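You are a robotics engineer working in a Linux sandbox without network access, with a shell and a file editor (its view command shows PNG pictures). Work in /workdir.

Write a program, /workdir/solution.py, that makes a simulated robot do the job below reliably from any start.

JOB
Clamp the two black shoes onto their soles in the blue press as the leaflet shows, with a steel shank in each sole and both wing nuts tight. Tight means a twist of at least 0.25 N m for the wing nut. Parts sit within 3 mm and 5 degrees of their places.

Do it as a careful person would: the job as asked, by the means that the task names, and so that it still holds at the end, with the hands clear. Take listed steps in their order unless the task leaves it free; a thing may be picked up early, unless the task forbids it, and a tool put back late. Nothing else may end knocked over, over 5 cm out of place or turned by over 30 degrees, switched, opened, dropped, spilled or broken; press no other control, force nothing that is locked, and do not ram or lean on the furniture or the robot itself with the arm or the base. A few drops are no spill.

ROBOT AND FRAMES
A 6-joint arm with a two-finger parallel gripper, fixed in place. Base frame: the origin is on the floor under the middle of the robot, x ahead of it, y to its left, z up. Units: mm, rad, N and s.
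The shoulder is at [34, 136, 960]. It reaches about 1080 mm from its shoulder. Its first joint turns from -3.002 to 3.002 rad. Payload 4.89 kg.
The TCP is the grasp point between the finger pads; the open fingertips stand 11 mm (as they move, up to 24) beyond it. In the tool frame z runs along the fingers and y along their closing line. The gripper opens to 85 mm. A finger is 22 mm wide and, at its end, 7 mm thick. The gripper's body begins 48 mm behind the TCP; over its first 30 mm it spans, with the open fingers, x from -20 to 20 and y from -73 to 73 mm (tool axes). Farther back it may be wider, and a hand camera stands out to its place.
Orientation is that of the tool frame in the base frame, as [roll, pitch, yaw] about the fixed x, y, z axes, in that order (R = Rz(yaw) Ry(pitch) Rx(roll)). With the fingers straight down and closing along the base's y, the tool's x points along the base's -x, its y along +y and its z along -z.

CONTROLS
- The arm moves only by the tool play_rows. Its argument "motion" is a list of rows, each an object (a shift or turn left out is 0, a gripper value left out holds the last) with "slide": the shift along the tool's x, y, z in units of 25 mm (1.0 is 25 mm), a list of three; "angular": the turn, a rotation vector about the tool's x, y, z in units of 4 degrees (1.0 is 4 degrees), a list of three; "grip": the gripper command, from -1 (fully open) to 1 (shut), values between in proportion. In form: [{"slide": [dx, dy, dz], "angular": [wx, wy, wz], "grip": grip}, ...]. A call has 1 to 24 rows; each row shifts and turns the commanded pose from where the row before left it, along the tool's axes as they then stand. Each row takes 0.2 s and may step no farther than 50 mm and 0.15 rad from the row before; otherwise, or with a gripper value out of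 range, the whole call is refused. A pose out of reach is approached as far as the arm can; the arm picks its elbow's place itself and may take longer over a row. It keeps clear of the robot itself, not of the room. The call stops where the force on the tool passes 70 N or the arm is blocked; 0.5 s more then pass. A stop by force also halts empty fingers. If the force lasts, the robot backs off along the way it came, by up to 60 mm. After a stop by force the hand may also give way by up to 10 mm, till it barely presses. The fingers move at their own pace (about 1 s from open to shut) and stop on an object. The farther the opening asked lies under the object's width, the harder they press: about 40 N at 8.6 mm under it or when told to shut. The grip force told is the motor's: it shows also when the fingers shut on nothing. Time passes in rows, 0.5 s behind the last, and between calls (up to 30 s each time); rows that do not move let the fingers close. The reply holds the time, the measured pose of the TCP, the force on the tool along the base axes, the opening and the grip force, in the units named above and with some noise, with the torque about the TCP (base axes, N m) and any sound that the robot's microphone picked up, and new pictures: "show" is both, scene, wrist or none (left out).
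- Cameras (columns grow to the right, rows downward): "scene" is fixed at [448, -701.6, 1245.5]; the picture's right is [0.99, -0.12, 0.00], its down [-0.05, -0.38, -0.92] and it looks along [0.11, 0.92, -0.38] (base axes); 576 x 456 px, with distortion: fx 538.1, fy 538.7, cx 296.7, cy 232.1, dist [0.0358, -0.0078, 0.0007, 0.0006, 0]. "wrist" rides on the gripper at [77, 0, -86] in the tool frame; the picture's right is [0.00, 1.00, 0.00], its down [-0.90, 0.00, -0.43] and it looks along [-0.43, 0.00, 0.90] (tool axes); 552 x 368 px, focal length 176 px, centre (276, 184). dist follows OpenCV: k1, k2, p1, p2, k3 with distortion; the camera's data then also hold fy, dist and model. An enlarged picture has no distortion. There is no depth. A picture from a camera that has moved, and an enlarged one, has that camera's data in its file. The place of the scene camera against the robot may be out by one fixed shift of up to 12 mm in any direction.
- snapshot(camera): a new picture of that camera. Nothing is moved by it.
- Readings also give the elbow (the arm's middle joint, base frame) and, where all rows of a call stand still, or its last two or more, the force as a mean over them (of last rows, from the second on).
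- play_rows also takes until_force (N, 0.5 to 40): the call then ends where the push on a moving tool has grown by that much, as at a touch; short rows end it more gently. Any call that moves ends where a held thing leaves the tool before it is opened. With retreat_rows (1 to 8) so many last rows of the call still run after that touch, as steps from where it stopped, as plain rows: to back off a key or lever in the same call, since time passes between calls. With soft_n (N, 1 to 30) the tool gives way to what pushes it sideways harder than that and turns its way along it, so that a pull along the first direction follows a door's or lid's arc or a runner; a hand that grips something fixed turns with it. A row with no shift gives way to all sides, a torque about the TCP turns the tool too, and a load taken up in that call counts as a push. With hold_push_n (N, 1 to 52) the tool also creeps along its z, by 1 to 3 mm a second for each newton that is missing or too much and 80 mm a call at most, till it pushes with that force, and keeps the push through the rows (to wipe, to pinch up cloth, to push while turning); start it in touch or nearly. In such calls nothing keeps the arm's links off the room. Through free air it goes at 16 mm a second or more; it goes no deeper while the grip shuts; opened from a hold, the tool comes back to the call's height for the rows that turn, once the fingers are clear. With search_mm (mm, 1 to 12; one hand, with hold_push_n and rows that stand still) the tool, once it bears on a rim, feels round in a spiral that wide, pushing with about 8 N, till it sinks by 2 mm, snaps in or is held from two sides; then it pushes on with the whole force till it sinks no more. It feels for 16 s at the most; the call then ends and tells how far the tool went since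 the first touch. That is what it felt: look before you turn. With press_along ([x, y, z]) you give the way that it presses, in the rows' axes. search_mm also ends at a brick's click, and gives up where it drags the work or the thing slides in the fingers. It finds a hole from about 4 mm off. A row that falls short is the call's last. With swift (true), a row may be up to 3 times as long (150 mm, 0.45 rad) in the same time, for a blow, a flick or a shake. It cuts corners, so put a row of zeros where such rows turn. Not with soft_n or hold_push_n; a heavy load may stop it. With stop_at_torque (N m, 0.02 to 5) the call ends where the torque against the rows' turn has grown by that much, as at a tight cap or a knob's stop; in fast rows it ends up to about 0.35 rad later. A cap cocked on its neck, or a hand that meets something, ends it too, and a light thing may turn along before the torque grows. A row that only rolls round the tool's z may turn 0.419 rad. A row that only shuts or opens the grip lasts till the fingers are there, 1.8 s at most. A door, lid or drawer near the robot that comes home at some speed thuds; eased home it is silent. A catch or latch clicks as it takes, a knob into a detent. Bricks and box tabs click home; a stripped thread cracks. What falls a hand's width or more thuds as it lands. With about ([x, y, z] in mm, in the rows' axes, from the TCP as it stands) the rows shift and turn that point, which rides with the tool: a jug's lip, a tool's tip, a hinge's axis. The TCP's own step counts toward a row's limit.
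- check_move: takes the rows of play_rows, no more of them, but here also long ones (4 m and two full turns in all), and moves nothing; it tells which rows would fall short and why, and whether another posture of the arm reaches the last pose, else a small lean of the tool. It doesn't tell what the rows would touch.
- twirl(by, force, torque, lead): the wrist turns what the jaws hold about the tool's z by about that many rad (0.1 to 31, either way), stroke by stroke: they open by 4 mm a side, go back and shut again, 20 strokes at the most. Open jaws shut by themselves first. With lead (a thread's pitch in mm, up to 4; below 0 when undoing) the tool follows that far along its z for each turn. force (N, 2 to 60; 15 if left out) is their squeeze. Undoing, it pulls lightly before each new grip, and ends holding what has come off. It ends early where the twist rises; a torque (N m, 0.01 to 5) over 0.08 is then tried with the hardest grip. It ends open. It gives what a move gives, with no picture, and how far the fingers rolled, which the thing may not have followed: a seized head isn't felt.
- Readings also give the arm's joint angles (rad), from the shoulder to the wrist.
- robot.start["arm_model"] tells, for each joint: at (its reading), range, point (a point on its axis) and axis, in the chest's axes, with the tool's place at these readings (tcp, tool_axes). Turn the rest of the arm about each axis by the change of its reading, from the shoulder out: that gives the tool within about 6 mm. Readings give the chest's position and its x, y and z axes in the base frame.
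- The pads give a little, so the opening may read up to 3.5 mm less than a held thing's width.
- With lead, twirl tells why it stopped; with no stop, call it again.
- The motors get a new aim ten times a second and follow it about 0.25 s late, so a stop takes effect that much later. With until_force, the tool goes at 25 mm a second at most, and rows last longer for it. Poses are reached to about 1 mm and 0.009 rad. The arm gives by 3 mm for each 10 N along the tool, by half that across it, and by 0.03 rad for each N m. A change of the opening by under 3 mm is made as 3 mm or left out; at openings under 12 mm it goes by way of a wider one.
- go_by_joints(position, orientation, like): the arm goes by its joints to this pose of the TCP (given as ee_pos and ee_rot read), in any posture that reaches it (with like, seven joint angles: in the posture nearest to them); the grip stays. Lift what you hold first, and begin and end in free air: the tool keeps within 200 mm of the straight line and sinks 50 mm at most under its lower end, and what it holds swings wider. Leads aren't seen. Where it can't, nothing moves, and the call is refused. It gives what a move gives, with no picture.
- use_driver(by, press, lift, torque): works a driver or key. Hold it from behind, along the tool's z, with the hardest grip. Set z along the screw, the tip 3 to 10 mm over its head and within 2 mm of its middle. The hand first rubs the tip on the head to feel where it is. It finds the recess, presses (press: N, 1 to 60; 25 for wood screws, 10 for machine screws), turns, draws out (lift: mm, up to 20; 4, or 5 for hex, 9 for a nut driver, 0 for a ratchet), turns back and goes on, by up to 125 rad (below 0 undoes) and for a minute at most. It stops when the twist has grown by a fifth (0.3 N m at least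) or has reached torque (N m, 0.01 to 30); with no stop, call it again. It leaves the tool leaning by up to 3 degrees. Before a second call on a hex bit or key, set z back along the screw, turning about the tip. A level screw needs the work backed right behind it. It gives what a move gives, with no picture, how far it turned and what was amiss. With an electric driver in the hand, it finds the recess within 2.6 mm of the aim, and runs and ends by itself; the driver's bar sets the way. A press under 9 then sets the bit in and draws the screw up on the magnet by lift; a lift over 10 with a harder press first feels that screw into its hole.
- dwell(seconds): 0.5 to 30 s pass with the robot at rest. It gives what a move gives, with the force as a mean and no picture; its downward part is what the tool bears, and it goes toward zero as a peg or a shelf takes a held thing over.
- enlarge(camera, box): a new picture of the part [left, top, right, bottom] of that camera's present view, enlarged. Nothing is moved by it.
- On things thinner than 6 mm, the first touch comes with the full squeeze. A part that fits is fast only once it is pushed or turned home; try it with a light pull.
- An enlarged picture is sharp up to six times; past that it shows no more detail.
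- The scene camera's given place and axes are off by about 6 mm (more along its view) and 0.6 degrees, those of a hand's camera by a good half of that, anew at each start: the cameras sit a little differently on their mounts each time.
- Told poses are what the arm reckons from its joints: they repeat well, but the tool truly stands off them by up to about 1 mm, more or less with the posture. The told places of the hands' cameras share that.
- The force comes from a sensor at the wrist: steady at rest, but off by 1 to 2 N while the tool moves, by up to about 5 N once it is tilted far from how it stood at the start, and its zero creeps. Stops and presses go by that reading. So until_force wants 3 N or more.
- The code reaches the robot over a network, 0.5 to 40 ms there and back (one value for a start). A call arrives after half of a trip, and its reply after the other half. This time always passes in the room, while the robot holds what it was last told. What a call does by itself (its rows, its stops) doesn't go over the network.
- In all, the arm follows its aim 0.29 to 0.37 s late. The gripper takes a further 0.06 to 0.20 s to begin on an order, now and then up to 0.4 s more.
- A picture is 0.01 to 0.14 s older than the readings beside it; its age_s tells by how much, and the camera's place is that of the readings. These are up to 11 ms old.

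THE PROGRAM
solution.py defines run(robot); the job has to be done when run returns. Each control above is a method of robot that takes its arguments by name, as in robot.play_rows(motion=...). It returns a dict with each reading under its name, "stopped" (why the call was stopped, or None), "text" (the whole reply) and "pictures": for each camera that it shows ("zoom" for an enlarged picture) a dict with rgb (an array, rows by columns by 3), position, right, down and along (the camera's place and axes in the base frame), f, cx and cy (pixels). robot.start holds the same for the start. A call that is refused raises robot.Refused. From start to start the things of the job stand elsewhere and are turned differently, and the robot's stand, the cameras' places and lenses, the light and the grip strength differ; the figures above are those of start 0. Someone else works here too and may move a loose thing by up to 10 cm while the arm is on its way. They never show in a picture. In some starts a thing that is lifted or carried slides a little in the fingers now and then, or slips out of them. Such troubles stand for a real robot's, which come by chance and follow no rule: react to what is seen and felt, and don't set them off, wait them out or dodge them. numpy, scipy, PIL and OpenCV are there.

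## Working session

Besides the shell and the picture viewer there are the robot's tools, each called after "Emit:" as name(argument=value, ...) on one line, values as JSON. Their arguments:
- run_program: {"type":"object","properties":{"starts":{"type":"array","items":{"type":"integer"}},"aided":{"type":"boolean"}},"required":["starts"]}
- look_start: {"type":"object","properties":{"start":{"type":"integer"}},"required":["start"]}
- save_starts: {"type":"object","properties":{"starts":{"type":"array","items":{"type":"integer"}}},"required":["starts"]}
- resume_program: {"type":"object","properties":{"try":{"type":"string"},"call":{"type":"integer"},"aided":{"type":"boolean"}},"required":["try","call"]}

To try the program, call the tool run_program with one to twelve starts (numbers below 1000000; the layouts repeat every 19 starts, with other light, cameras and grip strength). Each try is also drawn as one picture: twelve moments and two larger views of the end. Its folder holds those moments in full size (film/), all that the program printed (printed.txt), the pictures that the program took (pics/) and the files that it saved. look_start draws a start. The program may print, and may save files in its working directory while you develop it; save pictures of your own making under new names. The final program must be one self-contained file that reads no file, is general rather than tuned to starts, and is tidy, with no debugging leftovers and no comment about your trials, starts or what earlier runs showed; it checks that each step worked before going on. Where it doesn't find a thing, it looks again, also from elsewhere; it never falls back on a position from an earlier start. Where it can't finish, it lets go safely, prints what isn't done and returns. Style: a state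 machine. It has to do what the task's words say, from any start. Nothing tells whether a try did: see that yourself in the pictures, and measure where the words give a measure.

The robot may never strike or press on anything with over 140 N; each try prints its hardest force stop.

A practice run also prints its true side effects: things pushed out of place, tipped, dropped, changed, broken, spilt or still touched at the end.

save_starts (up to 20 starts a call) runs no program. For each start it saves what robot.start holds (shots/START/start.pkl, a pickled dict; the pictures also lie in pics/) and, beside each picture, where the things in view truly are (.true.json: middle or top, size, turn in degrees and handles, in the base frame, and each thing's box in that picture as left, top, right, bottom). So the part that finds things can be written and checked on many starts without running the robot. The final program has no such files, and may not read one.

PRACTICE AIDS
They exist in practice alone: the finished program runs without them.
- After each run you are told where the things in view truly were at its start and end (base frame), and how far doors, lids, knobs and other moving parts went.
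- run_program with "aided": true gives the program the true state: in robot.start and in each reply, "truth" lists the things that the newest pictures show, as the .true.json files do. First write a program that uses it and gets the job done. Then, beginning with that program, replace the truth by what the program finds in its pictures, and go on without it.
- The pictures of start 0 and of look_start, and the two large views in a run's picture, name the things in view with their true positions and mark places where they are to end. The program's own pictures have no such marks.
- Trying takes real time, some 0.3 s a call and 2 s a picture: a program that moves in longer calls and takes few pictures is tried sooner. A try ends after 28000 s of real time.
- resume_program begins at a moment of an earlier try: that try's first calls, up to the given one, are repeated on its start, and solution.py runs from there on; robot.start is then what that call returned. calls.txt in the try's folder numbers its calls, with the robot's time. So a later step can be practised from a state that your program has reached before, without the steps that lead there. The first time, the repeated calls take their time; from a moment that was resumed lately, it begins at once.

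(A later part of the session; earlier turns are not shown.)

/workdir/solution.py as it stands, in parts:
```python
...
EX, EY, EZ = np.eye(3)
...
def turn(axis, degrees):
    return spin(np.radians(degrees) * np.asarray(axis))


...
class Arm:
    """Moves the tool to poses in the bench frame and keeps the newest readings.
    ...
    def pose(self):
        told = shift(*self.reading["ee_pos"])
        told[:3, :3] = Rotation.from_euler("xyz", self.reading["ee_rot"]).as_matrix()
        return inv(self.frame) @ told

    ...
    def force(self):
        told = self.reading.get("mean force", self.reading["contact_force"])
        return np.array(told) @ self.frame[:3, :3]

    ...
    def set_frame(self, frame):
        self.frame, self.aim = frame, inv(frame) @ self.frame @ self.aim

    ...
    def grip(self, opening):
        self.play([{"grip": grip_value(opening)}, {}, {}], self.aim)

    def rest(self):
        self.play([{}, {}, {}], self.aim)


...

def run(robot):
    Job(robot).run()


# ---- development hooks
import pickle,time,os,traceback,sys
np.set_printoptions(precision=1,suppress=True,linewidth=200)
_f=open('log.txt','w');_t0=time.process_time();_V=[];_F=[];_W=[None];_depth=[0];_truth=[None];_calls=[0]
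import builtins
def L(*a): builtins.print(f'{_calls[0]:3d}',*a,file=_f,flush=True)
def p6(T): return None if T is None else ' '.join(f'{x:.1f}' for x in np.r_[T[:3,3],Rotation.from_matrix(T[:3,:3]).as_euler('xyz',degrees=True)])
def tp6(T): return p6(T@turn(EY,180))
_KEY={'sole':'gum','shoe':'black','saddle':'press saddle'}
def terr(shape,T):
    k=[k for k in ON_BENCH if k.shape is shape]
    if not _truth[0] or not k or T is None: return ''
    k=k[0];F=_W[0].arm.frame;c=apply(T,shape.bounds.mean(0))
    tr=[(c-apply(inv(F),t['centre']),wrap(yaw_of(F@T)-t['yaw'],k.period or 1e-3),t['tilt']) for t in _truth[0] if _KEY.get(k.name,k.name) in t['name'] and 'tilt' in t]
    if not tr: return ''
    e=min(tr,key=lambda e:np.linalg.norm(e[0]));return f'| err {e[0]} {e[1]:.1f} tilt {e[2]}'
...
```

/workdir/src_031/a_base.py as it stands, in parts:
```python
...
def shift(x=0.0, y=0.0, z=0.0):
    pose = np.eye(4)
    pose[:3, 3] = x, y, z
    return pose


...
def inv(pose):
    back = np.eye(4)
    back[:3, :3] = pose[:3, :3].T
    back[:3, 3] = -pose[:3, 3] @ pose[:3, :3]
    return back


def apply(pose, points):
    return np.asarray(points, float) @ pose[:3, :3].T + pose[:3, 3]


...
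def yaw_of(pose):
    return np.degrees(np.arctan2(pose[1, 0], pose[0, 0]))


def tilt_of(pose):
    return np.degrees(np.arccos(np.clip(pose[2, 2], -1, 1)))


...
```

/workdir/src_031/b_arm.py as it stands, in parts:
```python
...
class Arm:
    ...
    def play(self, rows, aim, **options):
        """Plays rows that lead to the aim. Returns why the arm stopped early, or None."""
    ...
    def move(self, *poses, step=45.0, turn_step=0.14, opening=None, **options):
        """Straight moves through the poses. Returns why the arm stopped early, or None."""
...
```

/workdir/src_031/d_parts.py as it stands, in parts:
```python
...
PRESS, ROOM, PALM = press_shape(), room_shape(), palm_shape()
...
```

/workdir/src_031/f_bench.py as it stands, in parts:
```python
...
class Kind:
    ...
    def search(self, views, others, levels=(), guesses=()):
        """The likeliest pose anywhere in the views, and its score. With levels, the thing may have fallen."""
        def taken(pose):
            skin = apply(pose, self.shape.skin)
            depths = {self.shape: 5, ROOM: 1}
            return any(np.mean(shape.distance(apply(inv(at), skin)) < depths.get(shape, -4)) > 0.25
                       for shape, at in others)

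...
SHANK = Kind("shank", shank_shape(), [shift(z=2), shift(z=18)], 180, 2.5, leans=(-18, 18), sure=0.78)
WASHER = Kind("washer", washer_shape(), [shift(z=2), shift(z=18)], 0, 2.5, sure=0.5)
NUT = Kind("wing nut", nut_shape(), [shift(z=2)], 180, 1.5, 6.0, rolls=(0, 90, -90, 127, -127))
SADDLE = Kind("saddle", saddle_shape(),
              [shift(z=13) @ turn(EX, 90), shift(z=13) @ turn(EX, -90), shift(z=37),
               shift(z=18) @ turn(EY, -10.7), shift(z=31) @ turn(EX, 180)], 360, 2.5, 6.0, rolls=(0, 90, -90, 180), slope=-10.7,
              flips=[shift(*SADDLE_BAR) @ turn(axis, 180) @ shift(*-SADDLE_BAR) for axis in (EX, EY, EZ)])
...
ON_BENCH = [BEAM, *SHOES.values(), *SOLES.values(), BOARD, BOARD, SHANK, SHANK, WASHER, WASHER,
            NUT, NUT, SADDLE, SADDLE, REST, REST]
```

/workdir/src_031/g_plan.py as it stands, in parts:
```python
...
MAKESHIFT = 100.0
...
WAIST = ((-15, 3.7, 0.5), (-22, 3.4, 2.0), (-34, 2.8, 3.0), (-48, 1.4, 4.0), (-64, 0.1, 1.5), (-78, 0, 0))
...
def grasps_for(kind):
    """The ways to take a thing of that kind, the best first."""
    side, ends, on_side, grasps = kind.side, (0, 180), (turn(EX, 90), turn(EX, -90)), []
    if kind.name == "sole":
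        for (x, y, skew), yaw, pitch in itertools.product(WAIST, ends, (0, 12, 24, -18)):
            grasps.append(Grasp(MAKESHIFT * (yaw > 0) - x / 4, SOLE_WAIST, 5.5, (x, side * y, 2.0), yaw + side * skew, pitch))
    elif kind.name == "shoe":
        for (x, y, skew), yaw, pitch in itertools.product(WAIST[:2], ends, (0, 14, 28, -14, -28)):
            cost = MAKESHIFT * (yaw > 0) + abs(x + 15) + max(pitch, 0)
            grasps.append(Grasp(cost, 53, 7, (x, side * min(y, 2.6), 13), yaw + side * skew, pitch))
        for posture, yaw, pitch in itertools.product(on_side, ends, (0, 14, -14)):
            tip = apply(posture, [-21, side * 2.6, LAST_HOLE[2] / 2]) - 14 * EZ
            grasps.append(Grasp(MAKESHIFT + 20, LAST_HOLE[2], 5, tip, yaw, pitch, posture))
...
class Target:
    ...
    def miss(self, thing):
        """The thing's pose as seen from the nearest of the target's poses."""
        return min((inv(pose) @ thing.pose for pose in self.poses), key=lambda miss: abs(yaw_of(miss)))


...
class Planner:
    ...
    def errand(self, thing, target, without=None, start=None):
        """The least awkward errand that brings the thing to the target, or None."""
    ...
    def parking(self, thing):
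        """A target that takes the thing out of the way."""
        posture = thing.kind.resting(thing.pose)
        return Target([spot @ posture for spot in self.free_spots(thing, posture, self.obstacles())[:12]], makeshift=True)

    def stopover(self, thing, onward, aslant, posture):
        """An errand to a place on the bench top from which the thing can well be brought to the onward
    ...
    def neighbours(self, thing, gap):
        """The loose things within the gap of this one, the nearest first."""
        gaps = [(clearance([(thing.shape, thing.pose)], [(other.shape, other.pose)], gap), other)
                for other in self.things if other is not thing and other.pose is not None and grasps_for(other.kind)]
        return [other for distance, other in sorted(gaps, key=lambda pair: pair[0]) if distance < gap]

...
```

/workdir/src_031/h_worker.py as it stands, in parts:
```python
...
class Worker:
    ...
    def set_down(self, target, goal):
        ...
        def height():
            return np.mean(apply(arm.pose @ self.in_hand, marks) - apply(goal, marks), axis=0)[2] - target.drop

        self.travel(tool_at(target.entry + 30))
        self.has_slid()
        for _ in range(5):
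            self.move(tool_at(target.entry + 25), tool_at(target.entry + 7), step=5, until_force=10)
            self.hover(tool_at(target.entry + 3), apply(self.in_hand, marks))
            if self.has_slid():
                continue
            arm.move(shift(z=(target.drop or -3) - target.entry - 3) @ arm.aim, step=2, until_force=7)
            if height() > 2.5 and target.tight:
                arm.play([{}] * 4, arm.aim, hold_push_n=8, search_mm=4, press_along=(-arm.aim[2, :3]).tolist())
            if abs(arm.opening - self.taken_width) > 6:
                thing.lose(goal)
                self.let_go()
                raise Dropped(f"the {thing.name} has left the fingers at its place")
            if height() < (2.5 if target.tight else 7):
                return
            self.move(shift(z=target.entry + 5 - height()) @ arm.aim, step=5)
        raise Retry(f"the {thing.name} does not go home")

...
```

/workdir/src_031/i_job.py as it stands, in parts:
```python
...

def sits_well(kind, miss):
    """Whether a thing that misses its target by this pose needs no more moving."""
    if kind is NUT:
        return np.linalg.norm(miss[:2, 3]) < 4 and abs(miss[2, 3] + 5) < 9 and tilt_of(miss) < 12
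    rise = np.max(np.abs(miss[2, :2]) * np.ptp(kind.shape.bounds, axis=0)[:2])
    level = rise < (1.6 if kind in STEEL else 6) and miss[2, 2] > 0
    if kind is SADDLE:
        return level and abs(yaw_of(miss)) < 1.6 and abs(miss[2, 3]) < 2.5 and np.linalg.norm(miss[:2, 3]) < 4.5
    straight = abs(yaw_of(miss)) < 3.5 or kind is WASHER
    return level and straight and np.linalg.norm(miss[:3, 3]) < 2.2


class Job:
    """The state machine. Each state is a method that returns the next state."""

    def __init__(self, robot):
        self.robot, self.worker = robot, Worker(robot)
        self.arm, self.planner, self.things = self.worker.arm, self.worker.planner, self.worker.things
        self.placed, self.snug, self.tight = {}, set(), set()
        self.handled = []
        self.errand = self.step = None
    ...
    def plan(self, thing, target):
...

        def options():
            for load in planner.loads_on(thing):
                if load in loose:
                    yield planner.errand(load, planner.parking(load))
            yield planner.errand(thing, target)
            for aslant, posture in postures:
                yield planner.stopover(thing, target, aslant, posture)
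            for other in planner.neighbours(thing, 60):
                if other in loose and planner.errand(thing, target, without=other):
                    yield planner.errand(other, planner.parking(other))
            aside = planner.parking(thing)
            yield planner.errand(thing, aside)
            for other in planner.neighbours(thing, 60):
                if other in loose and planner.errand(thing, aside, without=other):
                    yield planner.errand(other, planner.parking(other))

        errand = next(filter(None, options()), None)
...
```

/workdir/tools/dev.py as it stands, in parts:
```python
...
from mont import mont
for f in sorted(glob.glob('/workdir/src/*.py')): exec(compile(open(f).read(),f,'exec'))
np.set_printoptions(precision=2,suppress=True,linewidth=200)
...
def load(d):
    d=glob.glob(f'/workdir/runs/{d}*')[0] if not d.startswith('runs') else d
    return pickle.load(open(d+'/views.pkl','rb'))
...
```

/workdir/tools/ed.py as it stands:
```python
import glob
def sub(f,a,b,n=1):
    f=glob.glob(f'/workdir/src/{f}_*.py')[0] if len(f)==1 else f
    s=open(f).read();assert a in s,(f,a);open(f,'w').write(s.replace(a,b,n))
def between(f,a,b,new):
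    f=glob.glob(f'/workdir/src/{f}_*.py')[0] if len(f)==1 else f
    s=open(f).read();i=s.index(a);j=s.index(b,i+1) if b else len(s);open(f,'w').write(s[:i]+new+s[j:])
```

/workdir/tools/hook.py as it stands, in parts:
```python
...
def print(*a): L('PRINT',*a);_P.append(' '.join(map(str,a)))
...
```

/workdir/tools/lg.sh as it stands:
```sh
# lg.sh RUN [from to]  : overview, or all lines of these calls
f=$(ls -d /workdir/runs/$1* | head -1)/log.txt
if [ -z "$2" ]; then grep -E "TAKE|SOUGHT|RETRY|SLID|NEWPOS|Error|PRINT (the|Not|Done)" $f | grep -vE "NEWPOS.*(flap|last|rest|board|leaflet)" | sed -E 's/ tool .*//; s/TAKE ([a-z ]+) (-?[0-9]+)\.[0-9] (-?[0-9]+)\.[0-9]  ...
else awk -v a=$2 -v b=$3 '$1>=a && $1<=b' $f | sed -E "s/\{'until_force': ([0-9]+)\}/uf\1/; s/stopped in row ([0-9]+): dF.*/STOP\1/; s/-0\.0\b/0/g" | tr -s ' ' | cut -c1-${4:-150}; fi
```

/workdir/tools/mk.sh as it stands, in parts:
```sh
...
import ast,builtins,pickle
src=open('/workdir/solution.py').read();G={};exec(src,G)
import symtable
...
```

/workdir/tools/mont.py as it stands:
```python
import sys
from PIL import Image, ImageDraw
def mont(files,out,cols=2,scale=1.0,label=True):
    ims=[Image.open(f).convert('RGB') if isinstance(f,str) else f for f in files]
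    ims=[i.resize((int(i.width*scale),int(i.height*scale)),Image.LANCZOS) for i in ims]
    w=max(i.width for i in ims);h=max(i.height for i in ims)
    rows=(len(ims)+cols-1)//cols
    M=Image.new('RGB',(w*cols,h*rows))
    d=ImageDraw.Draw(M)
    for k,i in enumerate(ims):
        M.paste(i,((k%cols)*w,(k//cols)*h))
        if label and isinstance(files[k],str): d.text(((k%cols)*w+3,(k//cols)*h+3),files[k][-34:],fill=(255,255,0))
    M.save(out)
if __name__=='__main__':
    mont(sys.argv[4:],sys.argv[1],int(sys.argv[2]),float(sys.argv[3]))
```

```bash
cd /workdir && grep -nE "saddle|beam" runs/031_start220/log.txt | awk '$2>300' | sed -E 's/^[0-9]+://; s/-0\.0\b/0/g' | tr -s ' ' | cut -c1-165 | tail -42; cat shots/0/pics/*scene.true.json | head -c 1200
```

```text
300 TAKE saddle 33.4 477.6 37.1 0.2 -0.2 19.5 tool 46.5 482.1 77.5 0.2 -0.2 19.5 w 23.8 cpu 62
336 TAKE saddle -16.1 -481.6 18.5 88.6 0.4 94.3 tool 6.8 -484.1 38.5 1.5 14.6 -85.3 w 15.8 cpu 65
379 TAKE saddle 25.6 -450.3 36.1 0.0 0 -0.4 tool 39.6 -450.4 76.5 0.0 0 -0.4 w 23.8 cpu 67
422 TAKE beam -16.9 173.4 9.2 0.1 -0.1 1.0 tool -53.1 172.8 29.1 0.1 -15.1 1.0 w 28 cpu 69
{"time_s": 0.0, "things": [{"name": "left gum cup sole", "centre": [341.0, 546.0, 746.0], "size": [227.0, 86.0, 12.0], "yaw": 45.0, "tilt": 0, "foot_top_z": [740.0, 752.0], "box": [149, 211, 228, 246]}, {"name": "left black shoe without sole", "centre": [306.0, 667.0, 777.0], "size": [219.0, 78.0, 75.0], "yaw": 48.0, "tilt": 0, "foot_top_z": [740.0, 815.0], "box": [145, 188, 216, 226]}, {"name": "press saddle", "centre": [204.0, 731.0, 752.0], "size": [168.0, 24.0, 62.0], "yaw": -147.0, "tilt": 90, "foot_top_z": [740.0, 764.0], "box": [114, 189, 163, 215]}, {"name": "steel shank", "centre": [130.0, 524.0, 759.0], "size": [76.0, 12.0, 3.0],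 "yaw": -45.0, "tilt": 0, "foot_top_z": [758.0, 761.0], "box": [89, 225, 111, 235]}, {"name": "press washer", "centre": [190.0, 465.0, 759.0], "size": [26.0, 26.0, 2.0], "yaw": -45.0, "tilt": 0, "foot_top_z": [758.0, 760.0], "box": [115, 235, 128, 241]}, {"name": "right gum cup sole", "centre": [709.0, 179.0, 746.0], "size": [227.0, 86.0, 12.0], "yaw": 44.0, "tilt": 0, "foot_top_z": [740.0, 752.0], "box": [335, 263, 416, 320]}, {"name": "right black shoe without sole", "centre": [786.0, 102.0, 777.0], "size": [219.0, 78.0, 75.0], "yaw": 45.0, "til
```

```bash
cd /workdir && bash tools/lg.sh 031_start220 385 460 170 | grep -vE "== CH|play [-0-9]" | cut -c1-160; cat > /tmp/t4.py <<'E'
exec(open('/workdir/tools/dev.py').read())
V,F=load('031_start220');Fi=inv(V[-1]['frame']);o=None
for i,v in enumerate(V):
    if v['call']<400: continue
    for t in v['truth']:
        if 'press saddle' in t['name'] and apply(Fi,t['centre'])[1]<0:
            n=(t['centre'],t['yaw'],t['tilt'])
            if n!=o: print(i,v['call'],apply(Fi,t['centre']),n);o=n
E
python3 /tmp/t4.py
```

```text
385 #107 settle saddle v [87] 24.9 -449.6 36.6 0 0 -0.4 s=0.86 | err [-0.7 0.1 -0.8] -0.5 tilt 0
387 play uf10 38.9 -449.7 102.0 0.1 -0.1 -0.3 w 36.4 ff 0.1 F [ 0. -0.1 -0. ] M [0.01, -0.03, -0.02] 
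389 #108 settle saddle v [88] 24.8 -449.6 36.7 0 0 -0.4 s=0.85 | err [-0.7 0. -0.7] -0.5 tilt 0
390 play uf6 38.5 -449.2 76.8 0.1 -0.1 -0.3 w 36.4 ff 0.1 F [-0.1 0.1 -0.1] M [-0.03, -0.04, -0.03] 
392 #109 settle saddle v [89] 24.8 -449.5 36.7 0.0 0 -0.5 s=0.86 | err [-0.8 0.1 -0.7] -0.5 tilt 0
396 #110 held 0.92 0.7 [0.3 0.0 0.3 0 -0.7 0.0] saddle v [90] 25.0 -449.5 66.2 0 0 -0.4 s=0.89 | err [-0.5 0.1 -1.2] -0.5 tilt 0
396 == PLACE cpu 67 -1.4 -49.5 88.2 0.0 0.0 0.0 tool 12.6 -49.5 128.6 0.0 0 0.0
400 #111 held 0.90 0.2 [0.1 0 -0.2 0.0 0.0 0] saddle v [91] -2.0 -49.1 136.5 -0.1 -0.1 0.0 s=0.88 | err [-0.3 0.3 -0.9] 0 tilt 0
401 play uf10 12.5 -49.6 153.9 0.0 -0.1 0.1 w 24.0 ff 24.0 F [-0.1 -0. -0.4] M [-0.02, -0.02, -0.02] 
411 #112 held 0.88 0.1 [0 0.0 -0.2 0 0.1 0] saddle v [92] -1.5 -49.0 109.5 0.1 0.1 -0.1 s=0.88 | err [-0.4 -0.3 -0.8] -0.2 tilt 0
412 play uf7 12.3 -49.0 133.3 0.2 0.1 0.0 w 24.0 ff 23.5 F [ 0.4 0.3 -0.6] M [-0.03, 0.06, -0.02] STOP11
413 play {'hold_push_n': 8, 'search_mm': 4, 'press_along': [-0.0019602260061733884, -0.0036054551613867443, 0.9999915790680861]} 12.0 -54.2 124.3 -0.1 0.1 -1.0 
422 #114 settle saddle v [94] -1.8 -53.9 88.0 0.0 0.0 -1.1 s=0.77 | err [-0.1 -0.3 -0.4] -0.2 tilt 0
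422 == FETCH cpu 69 
422 TAKE beam -16.9 173.4 9.2 0.1 -0.1 1.0 tool -53.1 172.8 29.1 0.1 -15.1 1.0 w 28 cpu 69
425 #116 settle beam v [95] -17.5 173.7 9.2 0.0 0 1.0 s=0.90 | err [ 0.1 -0.4 -0.3] -0.1 tilt 0
427 play uf10 -59.9 172.2 53.9 0.4 -14.9 0.6 w 40.5 ff 0.0 F [ 0.4 0.2 -0.5] M [-0.01, 0.04, -0.05] 
429 #117 settle beam v [96] -17.5 173.8 9.3 0.0 0 1.0 s=0.88 | err [ 0. -0.2 -0.1] -0.1 tilt 0
430 play uf6 -53.5 172.4 29.0 0.2 -15.2 0.8 w 40.5 ff 0.1 F [-0.1 0.8 0.3] M [-0.12, -0.01, -0.07] 
432 #118 settle beam v [97] -17.6 173.8 9.4 0.0 0 1.0 s=0.87 | err [-0.1 -0.2 -0.1] -0.1 tilt 0
436 #119 held 0.82 0.2 [0.1 0.0 0.2 0.0 0.0 0] beam v [98] -18.0 172.8 38.5 0.0 0.4 0.9 s=0.81 | err [-0.4 0.2 0. ] -0.2 tilt 0
436 == PLACE cpu 70 -19.8 0.0 128.9 0.0 0.0 -90.0 tool -19.8 36.2 148.8 0.0 -15.0 -90.0
439 #120 held 0.86 0.3 [0.1 0.0 0.1 0 0.0 0.0] beam v [99] -19.7 -0.5 193.1 0.1 0.2 -89.8 s=0.85 | err [-0.2 0.1 -0.3] 0.1 tilt 0
440 play uf10 -20.0 35.7 190.6 0.3 -15.0 -89.9 w 28.1 ff 23.5 F [ 0.1 0.1 -3.1] M [0.13, 0.01, -0.01] 
444 #121 held 0.88 0.2 [0.1 0.0 0.2 0.0 0.0 0] beam v [100] -20.0 0.0 166.4 -0.1 0.0 -90.0 s=0.87 | err [ 0.2 -0. -0. ] 0 tilt 0
445 play uf7 -19.7 35.1 148.6 0.1 -15.3 -90.0 w 28.1 ff 23.4 F [-0.5 -0.5 -2.7] M [0.13, -0.08, 0.0] STOP21
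454 #123 settle beam v [102] -19.6 -1.0 128.4 0.0 0.0 -90.0 s=0.78 | err [-0.1 -0.3 -0.1] -0.1 tilt 0
454 == FETCH cpu 71 
454 TAKE washer -99.9 306.6 18.9 -0.1 -0.1 0.0 tool -100.0 306.6 43.8 -0.1 0.0 30.0 w 27 cpu 71
457 #125 settle washer v [103] -99.6 306.8 18.0 0.0 0 0 s=0.84 | err [ 0.2 -0. -0.5] 0.0 tilt 0
459 play uf10 -99.2 306.8 68.0 0.1 -0.1 29.8 w 38.8 ff 0.0 F [ 0.7 -0.7 -0.8] M [0.08, 0.08, -0.02] 
91 400 [ -1.75 -49.41 137.48] ([511.0, 353.0, 877.0], 45.0, 0)
92 411 [ -1.05 -48.7  110.48] ([511.0, 354.0, 850.0], 45.0, 0)
93 418 [ -1.75 -53.65  88.48] ([514.0, 350.0, 828.0], 44.0, 0)
```

```bash
cd /workdir && cat > tools/ms.py <<'E'
import glob,re,sys,collections
import numpy as np
R=collections.defaultdict(list)
for f in sorted(sum([glob.glob(f'runs/{a}*/log.txt') for a in sys.argv[2:]],[])):
    name=goal=None
    for l in open(f):
        m=re.search(r'TAKE ([a-z ]+) ',l)
        if m: name=m[1];goal=None
        m=re.search(r'== PLACE cpu \d+ (.*) tool (.*)',l)
        if m:
            goal=np.array(m[1].split(),float);tool=np.array(m[2].split(),float);note=''
            if abs(goal[1])>125: goal=None
        if goal is None: continue
        m=re.search(r"'until_force': 7\} (\S+) (\S+) (\S+)",l)
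        if m: note+=' h%.1f'%(float(m[3])-tool[2])
        if 'search_mm' in l: note+=' SEARCH'
        if 'RETRY' in l: goal=None;continue
        m=re.search(r'settle '+name+r' v \[\d+\] (.*) s=',l)
        if m:
            p=np.array(m[1].split(),float);d=p-goal;d[5]=(d[5]+90)%180-90
            R[name].append((f.split('/')[1][9:],d,note));goal=None
for n in sys.argv[1].split(','):
    D=np.array([r[1] for r in R[n]]);print(n,len(D),'mean',D.mean(0).round(1),'sd',D.std(0).round(1),'max',abs(D).max(0).round(1))
    print('  ',';'.join(r[2] for r in R[n]))
    for r in R[n]:
        if 'SEARCH' in r[2] or np.linalg.norm(r[1][:3])>1.8: print('  ',r[0],r[1].round(1),r[2])
E
python3 tools/ms.py sole,shank,shoe,saddle,beam,washer 026 030 031
```

```text
sole 61 mean [ 0.1 -0.1  0.2  0.   0.   0.1] sd [0.5 0.6 0.3 0.  0.1 0.5] max [1.2 1.5 0.8 0.1 0.4 0.9]
    h1.8; h1.4; h1.9; h1.7; h1.0; h2.0; h1.6; h1.4; h1.2; h1.3; h1.2; h0.9; h1.4; h1.3; h0.5; h0.7; h1.5; h1.7; h2.9; h2.2; h1.5; h1.1; h1.4; h1.0; h1.6; h0.9; h0.9; h2.0; h1.4; h2.0; h2.1; h2.9; h1.5; h1.6; h0.8; h2.2; h1.3; h0.8; h1.8; h-0.1; h0.7; h0.4; h0.6; h0.4; h1.1; h1.2; h1.0; h1.3; h0.9; h1.7; h1.2; h1.1; h0.9; h0.6; h0.8; h1.4; h1.5; h2.1; h1.6; h1.5; h1.1
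shank 59 mean [-0.4 -0.   1.1  0.2 -0.1  0. ] sd [0.3 0.2 0.6 0.6 0.7 0.2] max [1.  0.5 2.7 2.  2.1 0.4]
    h3.5; h2.9; h2.6; h2.2; h2.2; h3.4; h3.0; h4.1; h3.4; h2.7; h2.9; h4.3; h3.6; h3.2; h3.5; h3.4; h2.9; h2.3; h3.5; h2.7; h4.4; h2.5; h3.6; h2.7; h2.9; h2.3; h2.5; h2.4; h3.3; h2.9; h2.8; h2.7; h2.5; h3.2; h3.4; h2.6; h2.2; h3.3; h3.0; h2.7; h3.0; h2.4; h3.0; h3.7; h3.8; h2.9; h3.8; h2.3; h3.0; h3.5; h2.6; h2.6; h2.9; h2.9; h2.6; h2.8; h2.8; h2.4; h2.7
   100 [-0.4 -0.2  2.  -1.8  0.7  0.3]  h3.5
   100 [-0.8 -0.1  2.1  0.1 -2.   0.1]  h2.9
   104 [-0.6  0.2  2.   0.   0.   0.2]  h2.7
   105 [-1.   0.5  2.2  1.2  2.   0. ]  h4.3
   108 [-0.9  0.1  2.3  0.9  2.1 -0.1]  h3.2
   211 [-0.6 -0.3  1.7  1.7 -0.5  0.1]  h2.5
   213 [-0.8  0.   1.9  0.4 -1.8  0.2]  h2.8
   220 [-0.8 -0.2  2.1  1.5 -2.1 -0.3]  h3.8
   226 [-0.9 -0.2  2.7  2.  -2.1  0.2]  h2.9
   237 [-0.4  0.1  1.9  1.5 -1.9  0.2]  h2.4
shoe 63 mean [ 0.2 -0.   0.7 -0.1 -0.  -0.1] sd [0.5 0.6 0.6 0.7 0.2 0.3] max [1.3 2.1 3.3 3.5 0.9 1.3]
    h2.0; h3.6; h0.2; h0.1; h2.0; h1.7; h0.1; h2.9; h2.1; h0.7; h2.2; h0.3; h1.2; h1.9; h0.4; h1.5; h1.1; h-0.6; h0.5; h-0.1; h0.9; h0.3; h2.3; h-0.2; h0.4; h1.5; h0.6; h0.2; h-0.3; h1.4; h0.2; h0.5; h4.2; h0.2; h4.0; h0.1; h3.6; h2.7; h4.0; h2.1; h-0.3; h-0.3; h2.0; h8.2; h-0.4; h-0.2; h0.7; h-0.1; h-0.2; h4.4; h1.0; h1.5; h4.3; h6.2; h0.0; h1.7; h2.8; h2.1; h0.3; h0.3; h0.1; h0.5; h-0.4
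   214 [ 1.  -2.1  3.3 -2.9 -0.7 -0.8]  h4.2
   219 [ 1.  -2.1  2.8 -3.5 -0.9 -0.9]  h8.2
   221 [ 0.6  2.1  2.8  3.5 -0.6  1.3]  h4.4
saddle 51 mean [ 0.4 -0.2 -0.5  0.   0.   0.1] sd [0.4 0.8 0.4 0.  0.  0.3] max [1.  4.4 1.1 0.  0.  1.1]
    h-0.9; h-3.1; h-3.1; h6.6 SEARCH; h-2.8; h3.6 SEARCH; h-1.6; h-2.3; h-1.0; h6.0 SEARCH; h-0.8; h-1.3; h6.0 SEARCH; h4.1 SEARCH; h-0.9; h-1.2; h-0.4; h-2.5; h-1.6; h2.0; h4.3 SEARCH; h4.4 SEARCH; h-2.0; h-1.3; h-1.9; h5.2 SEARCH; h3.9 SEARCH; h-1.3; h-1.6; h-1.5; h-2.0; h-0.5; h-1.0; h-1.9; h-1.2; h-1.4; h4.5; h4.7 SEARCH; h-1.3; h-2.7; h3.2; h-1.7; h3.9; h-1.5; h-0.4; h-0.9; h-2.8; h-0.8; h-2.2; h-1.8; h-1.4
   103 [ 0.4 -0.7 -0.8  0.   0.   0.1]  h6.6 SEARCH
   104 [-0.5 -0.2 -0.3  0.   0.   0.2]  h3.6 SEARCH
   108 [ 0.7  0.6 -0.5  0.   0.   0. ]  h6.0 SEARCH
   99 [ 0.1  0.6 -0.3  0.   0.   0.6]  h6.0 SEARCH
   99 [ 0.2  0.1 -0.7  0.   0.   0.2]  h4.1 SEARCH
   212 [ 0.9  2.  -1.   0.   0.  -0.2]  h4.3 SEARCH
   212 [ 0.5  0.5 -0.7  0.   0.  -0.3]  h4.4 SEARCH
   214 [ 1.   0.2 -0.7  0.   0.  -0.1]  h5.2 SEARCH
   214 [ 0.   2.3 -0.7  0.   0.   0.8]  h3.9 SEARCH
   220 [-0.4 -4.4 -0.2  0.   0.  -1.1]  h4.7 SEARCH
beam 23 mean [ 0.1 -0.5 -0.6  0.   0.  -0. ] sd [0.3 0.5 0.3 0.  0.  0.1] max [0.8 1.  1.2 0.  0.  0.2]
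    h-0.3; h0.9; h-0.5; h-0.7; h-0.8; h-1.2; h-1.3; h-0.5; h-1.1; h-0.3; h-0.9; h-0.6; h-0.2; h-0.7; h-0.9; h-0.9; h-0.2; h-1.1; h-0.6; h-1.0; h-0.7; h-0.7; h-0.4
washer 49 mean [-0.1 -0.1  0.6 -0.1  0.2 -0. ] sd [0.4 0.4 0.8 0.7 0.9 0. ] max [1.  1.  3.4 4.5 6.5 0.1]
    h1.6; h2.2; h0.6; h0.4; h0.0; h1.2; h1.1; h0.6; h0.5; h-0.6; h1.0; h-0.4; h0.8; h1.3; h1.1; h1.4; h3.0; h1.1; h1.1; h1.9; h-0.9; h0.3; h2.6; h-1.3; h1.7; h11.2 SEARCH; h0.6; h0.8; h0.0; h0.7; h0.8; h0.2; h0.9; h0.2; h0.5; h0.7; h-0.2; h1.3; h-1.6; h0.8; h0.9; h0.5; h1.0; h-0.8; h1.0; h1.1; h1.1; h0.0; h0.8
   209 [ 0.2  0.2  3.1  0.  -0.   0. ]  h1.4
   209 [-0.8  0.2  3.4 -0.  -0.   0. ]  h3.0
   209 [ 0.2 -0.8  3.   0.  -0.   0. ]  h1.1
   209 [ 0.5 -0.6  1.7 -2.3  6.5 -0.1]  h1.1
   213 [-0.5 -0.8  0.5  0.   0.   0. ]  h11.2 SEARCH
```

```bash
cd /workdir && for d in runs/026_start{103,104,108,99} runs/030_start{212,214,213} runs/031_start{220,221,222}; do awk '/TAKE/{on=/saddle/} on&&/== PLACE/{g=($7<125&&$7>-125); z=$15} on&&g&&/until_force.: 7|search_mm/{print FILENAME, z, $0}' $d/log.txt; done | sed -E "s/runs.0.._start//; s/.log.txt//; s/\{'until_force': 7\}/uf/; s/\{.*\}/SEARCH/; s/-0\.0\b/0/g; s/stopped in row/STOP/; s/; the comm.*//" | tr -s ' ' | cut -c1-230 | head -40
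```

```text
103 128.7 462 play uf 11.2 50.1 125.6 0 -1.8 0.1 w 24.1 ff 39.3 F [-0.4 0.4 5.4] M [-0.03, 0.1, 0.0] 
103 128.6 544 play uf 13.2 -50.6 135.2 0.1 -0.2 -179.9 w 24.1 ff 40.4 F [ 0.3 1. -0.2] M [-0.13, -0.01, -0.02] STOP 11: dF as much as was asked
103 128.6 545 play SEARCH 12.3 -50.8 127.1 -0.2 3.6 180.0 w 24.1 ff 39.4 F [0.1 0.6 5.6] M [-0.07, -0.03, 0.01] STOP 4: it sank and bears again, or is held from two sides
104 129.8 374 play uf 13.2 50.3 127.0 0 0.3 -0.2 w 24.0 ff 30.5 F [ 0.1 -0.9 1.9] M [0.12, -0.11, 0.02] 
104 129.3 452 play uf 14.0 -49.9 132.9 0.1 0.2 0.0 w 24.0 ff 31.4 F [ 1.4 -1.6 0.1] M [0.23, -0.15, 0.01] STOP 11: dF as much as was asked
104 129.3 453 play SEARCH 12.4 -50.1 126.7 0.0 -0.6 0.0 w 24.0 ff 31.5 F [-0.5 -1. 4.9] M [0.25, 0.02, 0.02] STOP 4: it sank and bears again, or is held from two sides
108 128.8 360 play uf 14.2 49.3 127.8 0 -0.4 0.1 w 24.0 ff 28.4 F [-0.5 0.6 3.6] M [-0.08, 0.02, 0.03] 
108 128.6 401 play uf 12.0 -49.4 134.6 0.2 0.1 0.3 w 24.0 ff 29.0 F [ 2.8 -0.4 0.9] M [-0.04, 0.01, 0.06] STOP 11: dF as much as was asked
108 128.6 402 play SEARCH 11.1 -48.9 127.3 0.0 -2.8 -0.1 w 24.0 ff 29.5 F [ 0.3 -0. 6. ] M [-0.16, -0.01, -0.02] STOP 4: it sank and bears again, or is held from two sides
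99 128.8 407 play uf 12.1 50.5 134.8 -0.3 1.3 0 w 24.0 ff 22.0 F [0.9 0.1 1.5] M [0.0, 0.0, 0.0] STOP 11: dF as much as was asked
99 128.8 408 play SEARCH 10.6 51.3 127.7 -0.3 -0.9 0.7 w 24.0 ff 22.0 F [ 0.3 -0.8 5.4] M [0.04, 0.1, 0.06] STOP 4: it sank and bears again, or is held from two sides
99 129.1 486 play uf 13.6 -49.0 133.2 0.1 0.1 0.1 w 24.0 ff 21.4 F [ 0.4 -0.4 1.7] M [0.02, -0.08, 0.01] STOP 11: dF as much as was asked
99 129.1 487 play SEARCH 13.1 -49.2 126.1 0.1 -1.4 0.1 w 24.0 ff 22.2 F [-0.1 0.1 5.7] M [-0.02, -0.11, 0.02] STOP 4: it sank and bears again, or is held from two sides
212 128.7 376 play uf 12.1 49.4 133.0 0.2 0.1 -0.1 w 24.1 ff 20.6 F [ 0.4 -0.8 -0.5] M [0.11, -0.06, -0.01] STOP 11: dF as much as was asked
212 128.7 377 play SEARCH 13.1 51.4 124.3 -0.1 -0.1 -0.6 w 24.1 ff 20.4 F [-0.5 -0.6 7.1] M [-0.04, 0.01, 0.29] the tool went since the first touch: [-0.8, 2.7, -6.6]
212 128.7 415 play uf 13.0 50.3 133.1 -0.1 0.7 -0.2 w 24.1 ff 20.7 F [0.5 0.4 3. ] M [0.11, 0.0, -0.11] STOP 11: dF as much as was asked
212 128.7 416 play SEARCH 12.5 50.1 126.1 -0.3 -1.2 -0.1 w 24.1 ff 20.7 F [-0.8 0.7 5.2] M [0.06, -0.08, 0.0] STOP 4: it sank and bears again, or is held from two sides
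212 128.3 488 play uf 11.6 -49.9 126.3 0.4 -1.9 0.2 w 24.1 ff 20.6 F [-0.1 -0.4 2.2] M [0.04, -0.1, -0.02] STOP 12: dF as much as was asked
214 129.1 429 play uf 13.2 49.5 134.3 0.2 0.9 -0.4 w 24.1 ff 20.0 F [ 0.8 -0.4 0.6] M [0.03, -0.04, 0.02] STOP 12: dF as much as was asked
214 129.1 430 play SEARCH 12.6 49.8 127.2 0.0 -0.6 -0.3 w 24.1 ff 20.2 F [ 0.1 -0.7 4.4] M [0.06, -0.04, 0] STOP 4: it sank and bears again, or is held from two sides
214 128.9 512 play uf 13.3 -49.9 132.8 0.1 -0.1 -0.1 w 24.1 ff 19.8 F [ 0.8 -0.1 -0.8] M [-0.02, -0.13, -0.01] STOP 11: dF as much as was asked
214 128.9 513 play SEARCH 12.8 -47.5 125.6 -0.5 0.3 0.7 w 24.1 ff 19.8 F [ 0.2 -0.5 6.2] M [0.06, -0.08, -0.03] STOP 4: it sank and bears again, or is held from two sides
213 128.9 422 play uf 12.2 49.1 127.6 0.0 0.2 -0.1 w 24.1 ff 34.6 F [-0.6 0.2 5. ] M [0.04, -0.11, 0] 
213 129.1 498 play uf 13.6 -50.8 127.2 -0.2 -0.4 0.2 w 24.1 ff 34.8 F [-0.9 1.2 6.5] M [-0.07, 0.04, -0.04] 
220 128.7 327 play uf 12.9 49.8 133.2 0.2 -0.7 -0.2 w 24.0 ff 23.1 F [-1.1 -0.1 4.4] M [0.01, -0.03, -0.01] 
220 128.6 412 play uf 12.3 -49.0 133.3 0.2 0.1 0.0 w 24.0 ff 23.5 F [ 0.4 0.3 -0.6] M [-0.03, 0.06, -0.02] STOP 11: dF as much as was asked
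220 128.6 413 play SEARCH 12.0 -54.2 124.3 -0.1 0.1 -1.0 w 24.0 ff 23.9 F [0.2 0.6 6.6] M [0.04, -0.02, -0.15] the tool went since the first touch: [3.2, -3.8, -2.3]
221 128.7 373 play uf 12.7 49.4 127.4 -0.1 0 0.1 w 24.0 ff 39.6 F [-0.3 0.4 4.9] M [0.01, 0.0, 0.02] 
221 128.5 411 play uf 11.3 -48.6 125.8 -0.3 -2.2 0.1 w 24.0 ff 39.2 F [-0.4 0.6 4.7] M [-0.01, 0.12, 0.01] 
222 128.7 374 play uf 11.1 49.4 131.9 0.3 -0.4 0.2 w 24.0 ff 44.0 F [0.5 0.2 2.6] M [-0.03, -0.11, -0.04] 
222 128.7 408 play uf 13.4 -50.0 127.0 -0.2 -0.2 0.1 w 24.0 ff 43.8 F [-0.1 0.4 4.7] M [-0.02, 0.06, 0] 
```

```bash
cd /workdir && cat > /tmp/e.py <<'E'
exec(open('/workdir/tools/ed.py').read())
between('i','def sits_well','class Job','''def sits_well(kind, miss):
    """Whether a thing that misses its target by this pose needs no more moving."""
    aside, above = np.linalg.norm(miss[:2, 3]), miss[2, 3]
    if kind is NUT:
        return aside < 4 and abs(above + 5) < 9 and tilt_of(miss) < 12
    if kind is WASHER:
        return aside < 2.5 and abs(above) < 2.5 and tilt_of(miss) < 10
    rise = np.max(np.abs(miss[2, :2]) * np.ptp(kind.shape.bounds, axis=0)[:2])
    level = rise < (1.6 if kind is SHANK else 6) and miss[2, 2] > 0
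    straight = abs(yaw_of(miss)) < (1.6 if kind is SADDLE else 3.5)
    return level and straight and np.hypot(aside, above) < 2.2


''')
sub('h','''            if height() > 2.5 and target.tight:
                arm.play(''','''            if height() > 2.5 and target.tight:
                arm.move(shift(z=-height() - 1) @ arm.aim, step=1, until_force=8)
            if height() > 2.5 and target.tight:
                arm.play(''')
sub('g','itertools.product(WAIST, ends, (0, 12, 24, -18))','itertools.product(WAIST[2:], ends, (0, 12, 24, -18))')
sub('f','''            depths = {self.shape: 5, ROOM: 1}
''','''            depths = {ROOM: 1, **{kind.shape: 5 for kind in ON_BENCH if kind.name == self.name}}
''')
sub('i','''            for aslant, posture in postures:
                yield planner.stopover(thing, target, aslant, posture)
            for other in planner.neighbours(thing, 60):
                if other in loose and planner.errand(thing, target, without=other):
                    yield planner.errand(other, planner.parking(other))
            aside = planner.parking(thing)
            yield planner.errand(thing, aside)
            for other in planner.neighbours(thing, 60):
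                if other in loose and planner.errand(thing, aside, without=other):
                    yield planner.errand(other, planner.parking(other))
''','''            yield from (errand for errand in clearings(target) if errand and errand.cost < MAKESHIFT)
            for aslant, posture in postures:
                yield planner.stopover(thing, target, aslant, posture)
            yield from clearings(target)
            aside = planner.parking(thing)
            yield planner.errand(thing, aside)
            yield from clearings(aside)
''')
sub('i','''        def options():
''','''        def clearings(place):
            for other in planner.neighbours(thing, 60):
                if other in loose and planner.errand(thing, place, without=other):
                    yield planner.errand(other, planner.parking(other))

        def options():
''')
E
python3 /tmp/e.py; cat tools/pl.py; export OMP_NUM_THREADS=1; (python3 tools/pl.py 0 1 2 3 4 5 6 7 8 > /tmp/p1 2>&1 & python3 tools/pl.py 9 10 11 12 13 14 15 16 17 18 > /tmp/p2 2>&1; wait); cat /tmp/p1 /tmp/p2 | cut -c1-330
```

```text
# pl.py : plans the first saddle errand for all surveyed layouts, with soles, shanks and shoes put away
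exec(open('/workdir/tools/dev.py').read())
from multiprocessing import Pool
D=pickle.load(open('/workdir/survey.pkl','rb'))
def one(s):
    class R: start=pickle.load(open(f'/workdir/shots/{s}/start.pkl','rb'))
    j=Job(R);a=j.arm;a.frame=D[s]['frame']
    for t,p in zip(j.things,pickle.load(open(f'/workdir/v/poses{s}.pkl','rb'))): t.pose=p
    out=[];t0=time.time()
    for step in STEPS:
        tg=j.target_of(*step);sp=[t for t in j.loose() if t.kind is step[0]]
        if not sp: out.append('none');continue
        t=min(sp,key=lambda t:apart(t.pose,tg.poses[0])[0])
        for n in range(5):
            old=t.pose
            try: e=j.plan(t,tg)
            except Retry: out.append(f'FAIL {t.name} {p6(old).round()}');t.pose=tg.poses[0];break
            if e.target is not tg or e.grasp.cost>12:
                q=lambda T:'%d,%d,%d'%tuple(p6(T@turn(EY,180))[3:].round())
                tip=apply(e.grasp.pose,[0,0,18])
                out.append(f"{e.thing.name[:4]}{'' if e.target is tg else 'ROLL' if e.target.opening else 'PARK'} x{tip[0]:.0f} {q(e.thing.pose@e.grasp.pose)}>{e.goal[1,3]:.0f} {q(e.goal@e.grasp.pose)}")
            e.thing.pose=e.outcome
            if e.target is tg: break
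        j.placed[step]=t
    return f'{s} {time.time()-t0:.0f}s '+' | '.join(out)
print('\n'.join(Pool(2).map(one,list(map(int,sys.argv[1:])) or range(19))))
0 68s wingPARK x-1 0,14,-58>-180 0,14,-23 | shoe x-23 1,-28,5>50 0,-28,2 | saddPARK x76 0,-15,78>380 0,-14,-90 | saddROLL x14 0,0,180>441 45,0,0 | saddPARK x76 0,-6,98>-380 0,0,-90 | saddROLL x14 0,0,0>-457 45,0,-176
1 46s wingPARK x-14 11,-7,43>300 0,-14,0 | shoe x-23 0,-28,2>-50 0,-28,-2 | saddPARK x76 0,-8,82>380 0,-7,-90 | saddROLL x14 0,0,180>441 45,-1,0 | saddROLL x28 7,-13,-10>-460 46,-10,180
2 18s wingPARK x-3 0,14,-83>220 0,26,67 | saddROLL x0 1,15,5>440 46,10,11 | saddROLL x-1 -1,-30,-7>-441 -49,-21,22
3 42s wingPARK x12 1,0,-35>220 0,0,0 | sole x-48 -1,-13,4>50 0,-12,4 | sole x-48 1,-12,-4>-50 0,-12,-4 | saddPARK x76 0,-22,75>360 0,-21,90 | saddROLL x14 0,0,0>441 45,0,0 | saddROLL x14 -1,0,105>-441 45,0,-180
4 45s sole x-48 -1,-12,4>50 0,-12,4 | sole x-48 1,-12,-4>-50 0,-12,-4 | saddPARK x76 0,-22,86>360 0,-21,90 | saddROLL x14 0,0,0>441 -45,0,180 | saddROLL x14 0,0,8>-441 -45,0,0
5 70s shoe x-23 1,-28,2>50 0,-28,2 | shoe x-23 0,-28,-1>-50 0,-28,-2 | saddPARK x76 -3,20,-131>380 0,21,-90 | saddROLL x12 0,15,180>441 46,10,11 | saddROLL x12 0,-15,-11>-441 -46,-11,11 | wingPARK x0 0,-26,73>360 0,-26,0
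6 59s sole x-48 -1,-12,4>50 0,-12,4 | sole x-48 1,-12,-4>-50 0,-12,-4 | saddPARK x76 0,1,88>360 0,-7,90 | saddROLL x12 0,15,0>452 46,10,5 | saddROLL x14 -1,0,32>-441 -45,0,0 | wingPARK x12 0,0,83>240 0,0,90
7 31s shoe x-23 1,-28,2>50 0,-28,2 | shoe x-23 0,-28,-2>-50 0,-28,-2 | saddPARK x76 -1,0,83>340 0,-7,90 | saddROLL x14 0,0,0>434 45,0,8 | saddROLL x12 -1,-15,0>-441 -46,-11,11 | wingPARK x-3 0,-26,84>380 0,-26,22
8 22s wingPARK x1 1,-14,-65>500 0,-14,67 | shoe x-23 0,-28,-3>-50 0,-28,-2 | none | none | wingPARK x-3 0,-26,96>-220 0,-26,158 | wingPARK x1 0,-14,67>360 0,-14,-112
9 42s sole x-48 -1,-12,6>50 0,-12,4 | wingPARK x0 0,0,-88>-180 0,0,22 | saddROLL x12 -2,12,164>488 46,11,2 | saddROLL x14 0,0,69>-441 45,0,180 | wingPARK x14 0,14,90>-220 0,14,0
10 63s wingPARK x-0 -4,-12,94>460 0,0,-22 | shoe x-23 1,-28,5>50 0,-28,2 | saddPARK x14 -6,0,-76>-260 0,0,0 | shoe x-23 0,-28,-2>-50 0,-28,-2 | saddROLL x14 0,0,0>-441 -45,0,0 | saddPARK x76 0,-15,82>360 0,-14,90 | saddROLL x12 0,15,0>441 46,10,11
11 21s saddROLL x0 1,15,-85>-441 46,11,-169 | wingPARK x-12 0,0,-50>-220 0,0,180
12 32s wingPARK x-1 0,-14,126>500 0,-14,68 | wingPARK x0 0,0,4>-180 0,0,22 | shoe x-23 0,-28,-4>-50 0,-28,-2 | wingPARK x-1 0,-14,68>380 0,-14,-22
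13 48s wingPARK x-12 0,0,-27>320 0,0,0 | shoe x-23 1,-28,-2>50 0,-28,2 | shoe x-23 0,-28,-3>-50 0,-28,-2 | saddPARK x76 0,-1,91>400 0,-7,-90 | saddROLL x14 0,0,180>441 45,0,0
14 17s wingPARK x-0 0,0,55>460 0,0,68 | shoe x-23 1,-28,0>50 0,-28,2 | saddROLL x-15 -2,1,-170>-440 -45,0,0
15 15s wingPARK x0 0,0,-75>-180 0,0,22 | shoe x-23 1,-28,1>50 0,-28,2 | shoe x-23 0,-28,-2>-50 0,-28,-2
16 43s solePARK x-34 1,18,-3>260 0,18,-3 | saddROLL x14 -1,-1,-14>-440 -45,0,0 | wingPARK x12 0,0,78>480 0,0,0
17 31s wingPARK x0 0,0,10>-180 0,0,22 | shoe x-23 1,-28,2>50 0,-28,2 | wingPARK x-3 0,-26,53>440 0,-26,22
18 22s saddROLL x11 1,30,-40>441 49,20,22 | saddROLL x16 -7,13,179>-457 -46,10,-9 | wingPARK x-3 0,-26,122>360 0,-26,67
```

```bash
cd /workdir && cat tools/mk.sh; sed -n 90,99p runs/031_start225/calls.txt | cut -c1-150; cat > /tmp/x.py <<'E'
exec(open('/workdir/tools/dev.py').read())
V,F=load('031_start225')
src=''.join(open(f).read() for f in sorted(glob.glob('/workdir/src/*.py')))
src+='''

def run(robot):
    a=Arm(robot);a.set_frame(np.array(%r))
    low=a.aim.copy()
    def rep(n):
        r=robot.enlarge(camera="wrist",box=[110,30,442,251])
        for t in r['truth']:
            if 'right gum' in t['name']: print(n,a.pose[:3,3].round(),a.opening,a.force.round(1),apply(inv(a.frame),t['centre']).round(),t['tilt'])
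    def up(n):
        a.move(shift(z=25)@a.aim,step=8);a.rest();rep(n)
    def down():
        a.move(shift(z=-5)@low,step=3,until_force=7)
    rep('start');up('lifted')
    down();a.grip(0);rep('shut');a.grip(71);up('regrip')
    down();a.move(shift(x=-30)@a.aim,step=5);up('slid')
    down();a.move(a.aim@turn(EZ,15),a.aim@turn(EZ,-15),a.aim);up('twist')
    down();a.move(shift(z=8)@a.aim@turn(EY,15),shift(z=8)@a.aim@turn(EY,-15),shift(z=8)@a.aim,until_force=15);up('rock')
'''%V[18]['frame'].tolist()
open('/workdir/solution.py','w').write(src)
E
python3 /tmp/x.py
```

```text
cd /workdir; cat src/*.py tools/hook.py > solution.py; echo "$1" >> solution.py; cd /tmp && python3 - <<'E'
import ast,builtins,pickle
src=open('/workdir/solution.py').read();G={};exec(src,G)
import symtable
def walk(t):
    for s in t.get_symbols():
        if s.is_global() and s.is_referenced() and s.get_name() not in G and not hasattr(builtins,s.get_name()) and t.get_name()!='top': print('UNDEFINED',s.get_name(),t.get_name())
    for c in t.get_children(): walk(c)
walk(symtable.symtable(src,'s','exec'))
class R:
    start=pickle.load(open('/workdir/shots/0/start.pkl','rb'));Refused=KeyError
    def snapshot(s,camera): return s.start
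    def play_rows(s,**k): raise SystemExit('smoke ok')
G['run'](R())
E
90 167.9 s play_rows
91 171.2 s play_rows
92 174.3 s play_rows
93 175.9 s play_rows
94 177.4 s play_rows
95 178.9 s play_rows
96 180.2 s play_rows
97 181.5 s play_rows
98 181.6 s enlarge
99 184.0 s play_rows
```

Emit:
resume_program(try="031_start225", call=94, aided=true)

```text
start 225: the program ran to its end; ended at 214 s after 26 calls; force stops 0; side effects: none; picture: runs/032_start225/film.png
truly, at the start (base frame, mm): left gum cup sole middle [306.0, 581.0, 746.0], turned 45.0 degrees; left black shoe without sole middle [244.0, 678.0, 777.0], turned 44.0 degrees; press saddle middle [147.0, 751.0, 777.0], turned 53.0 degrees; steel shank middle [95.0, 560.0, 759.0], turned -45.0 degrees; press washer middle [155.0, 500.0, 759.0], turned -45.0 degrees; right gum cup sole middle [670.0, 217.0, 746.0], turned 45.0 degrees; right black shoe without sole middle [750.0, 139.0, 777.0], turned 44.0 degrees; press saddle middle [909.0, 128.0, 752.0], turned 31.0 degrees; steel shank middle [523.0, 110.0, 759.0], turned -45.0 degrees; press washer middle [583.0, 51.0, 759.0], turned -45.0 degrees; press beam middle [314.0, 474.0, 749.0], turned 45.0 degrees; wing nut middle [73.0, 512.0, 751.0], turned -57.0 degrees; wing nut middle [652.0, 137.0, 751.0], turned -135.0 degrees; right hardware board middle [570.0, 64.0, 752.0], turned -45.0 degrees; right saddle rest middle [782.0, 60.0, 766.0], turned 45.0 degrees; far heel flap of the upper middle [863.0, -103.0, 806.0], turned to -0.0 degrees (shut 110.0, open 0.0)
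truly, at the end (base frame, mm): left gum cup sole middle [408.0, 388.0, 768.0], turned 45.0 degrees; left black shoe without sole middle [244.0, 678.0, 777.0], turned 44.0 degrees; press saddle middle [147.0, 751.0, 777.0], turned 53.0 degrees; steel shank middle [95.0, 560.0, 759.0], turned -45.0 degrees; press washer middle [155.0, 500.0, 759.0], turned -45.0 degrees; right gum cup sole middle [307.0, 587.0, 746.0], turned 48.0 degrees; right black shoe without sole middle [750.0, 139.0, 777.0], turned 44.0 degrees; press saddle middle [909.0, 128.0, 752.0], turned 31.0 degrees; steel shank middle [523.0, 110.0, 759.0], turned -45.0 degrees; press washer middle [583.0, 51.0, 759.0], turned -45.0 degrees; press beam middle [314.0, 474.0, 749.0], turned 45.0 degrees; wing nut middle [73.0, 512.0, 751.0], turned -57.0 degrees; wing nut middle [652.0, 137.0, 751.0], turned -135.0 degrees; left hardware board middle [142.0, 513.0, 752.0], turned -45.0 degrees; left saddle rest middle [148.0, 752.0, 766.0], turned 53.0 degrees; leaflet middle [603.0, 514.0, 873.0], turned -45.0 degrees
truly, parts that move: far heel flap of the upper turns from 110 (shut) to 0 (open) degrees: -0 at the start, -0 to -0 on the way, -0 at the end
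start [ 45. 256.  24.] 70.7 [-0.9 -0.2  0.5] [ 70. 269.   9.] 4
lifted [ 45. 256.  49.] 70.7 [-1.3 -0.4 -0.6] [ 70. 269.  33.] 5
shut [ 45. 257.  23.] 51.3 [-2.1  1.4  8.5] [ 70. 262.   6.] 0
regrip [ 45. 257.  43.] 71.3 [-0.5  0.  -0.1] [ 70. 262.   6.] 0
slid [ 15. 256.  44.] 71.3 [-0.5 -0.3 -0.2] [ 70. 262.   6.] 0
twist [ 45. 256.  44.] 71.3 [-1.1 -0.3  0.5] [ 71. 261.   6.] 0
rock [ 45. 256.  51.] 71.3 [-0.9 -0.1  0.3] [ 71. 261.   6.] 0
```

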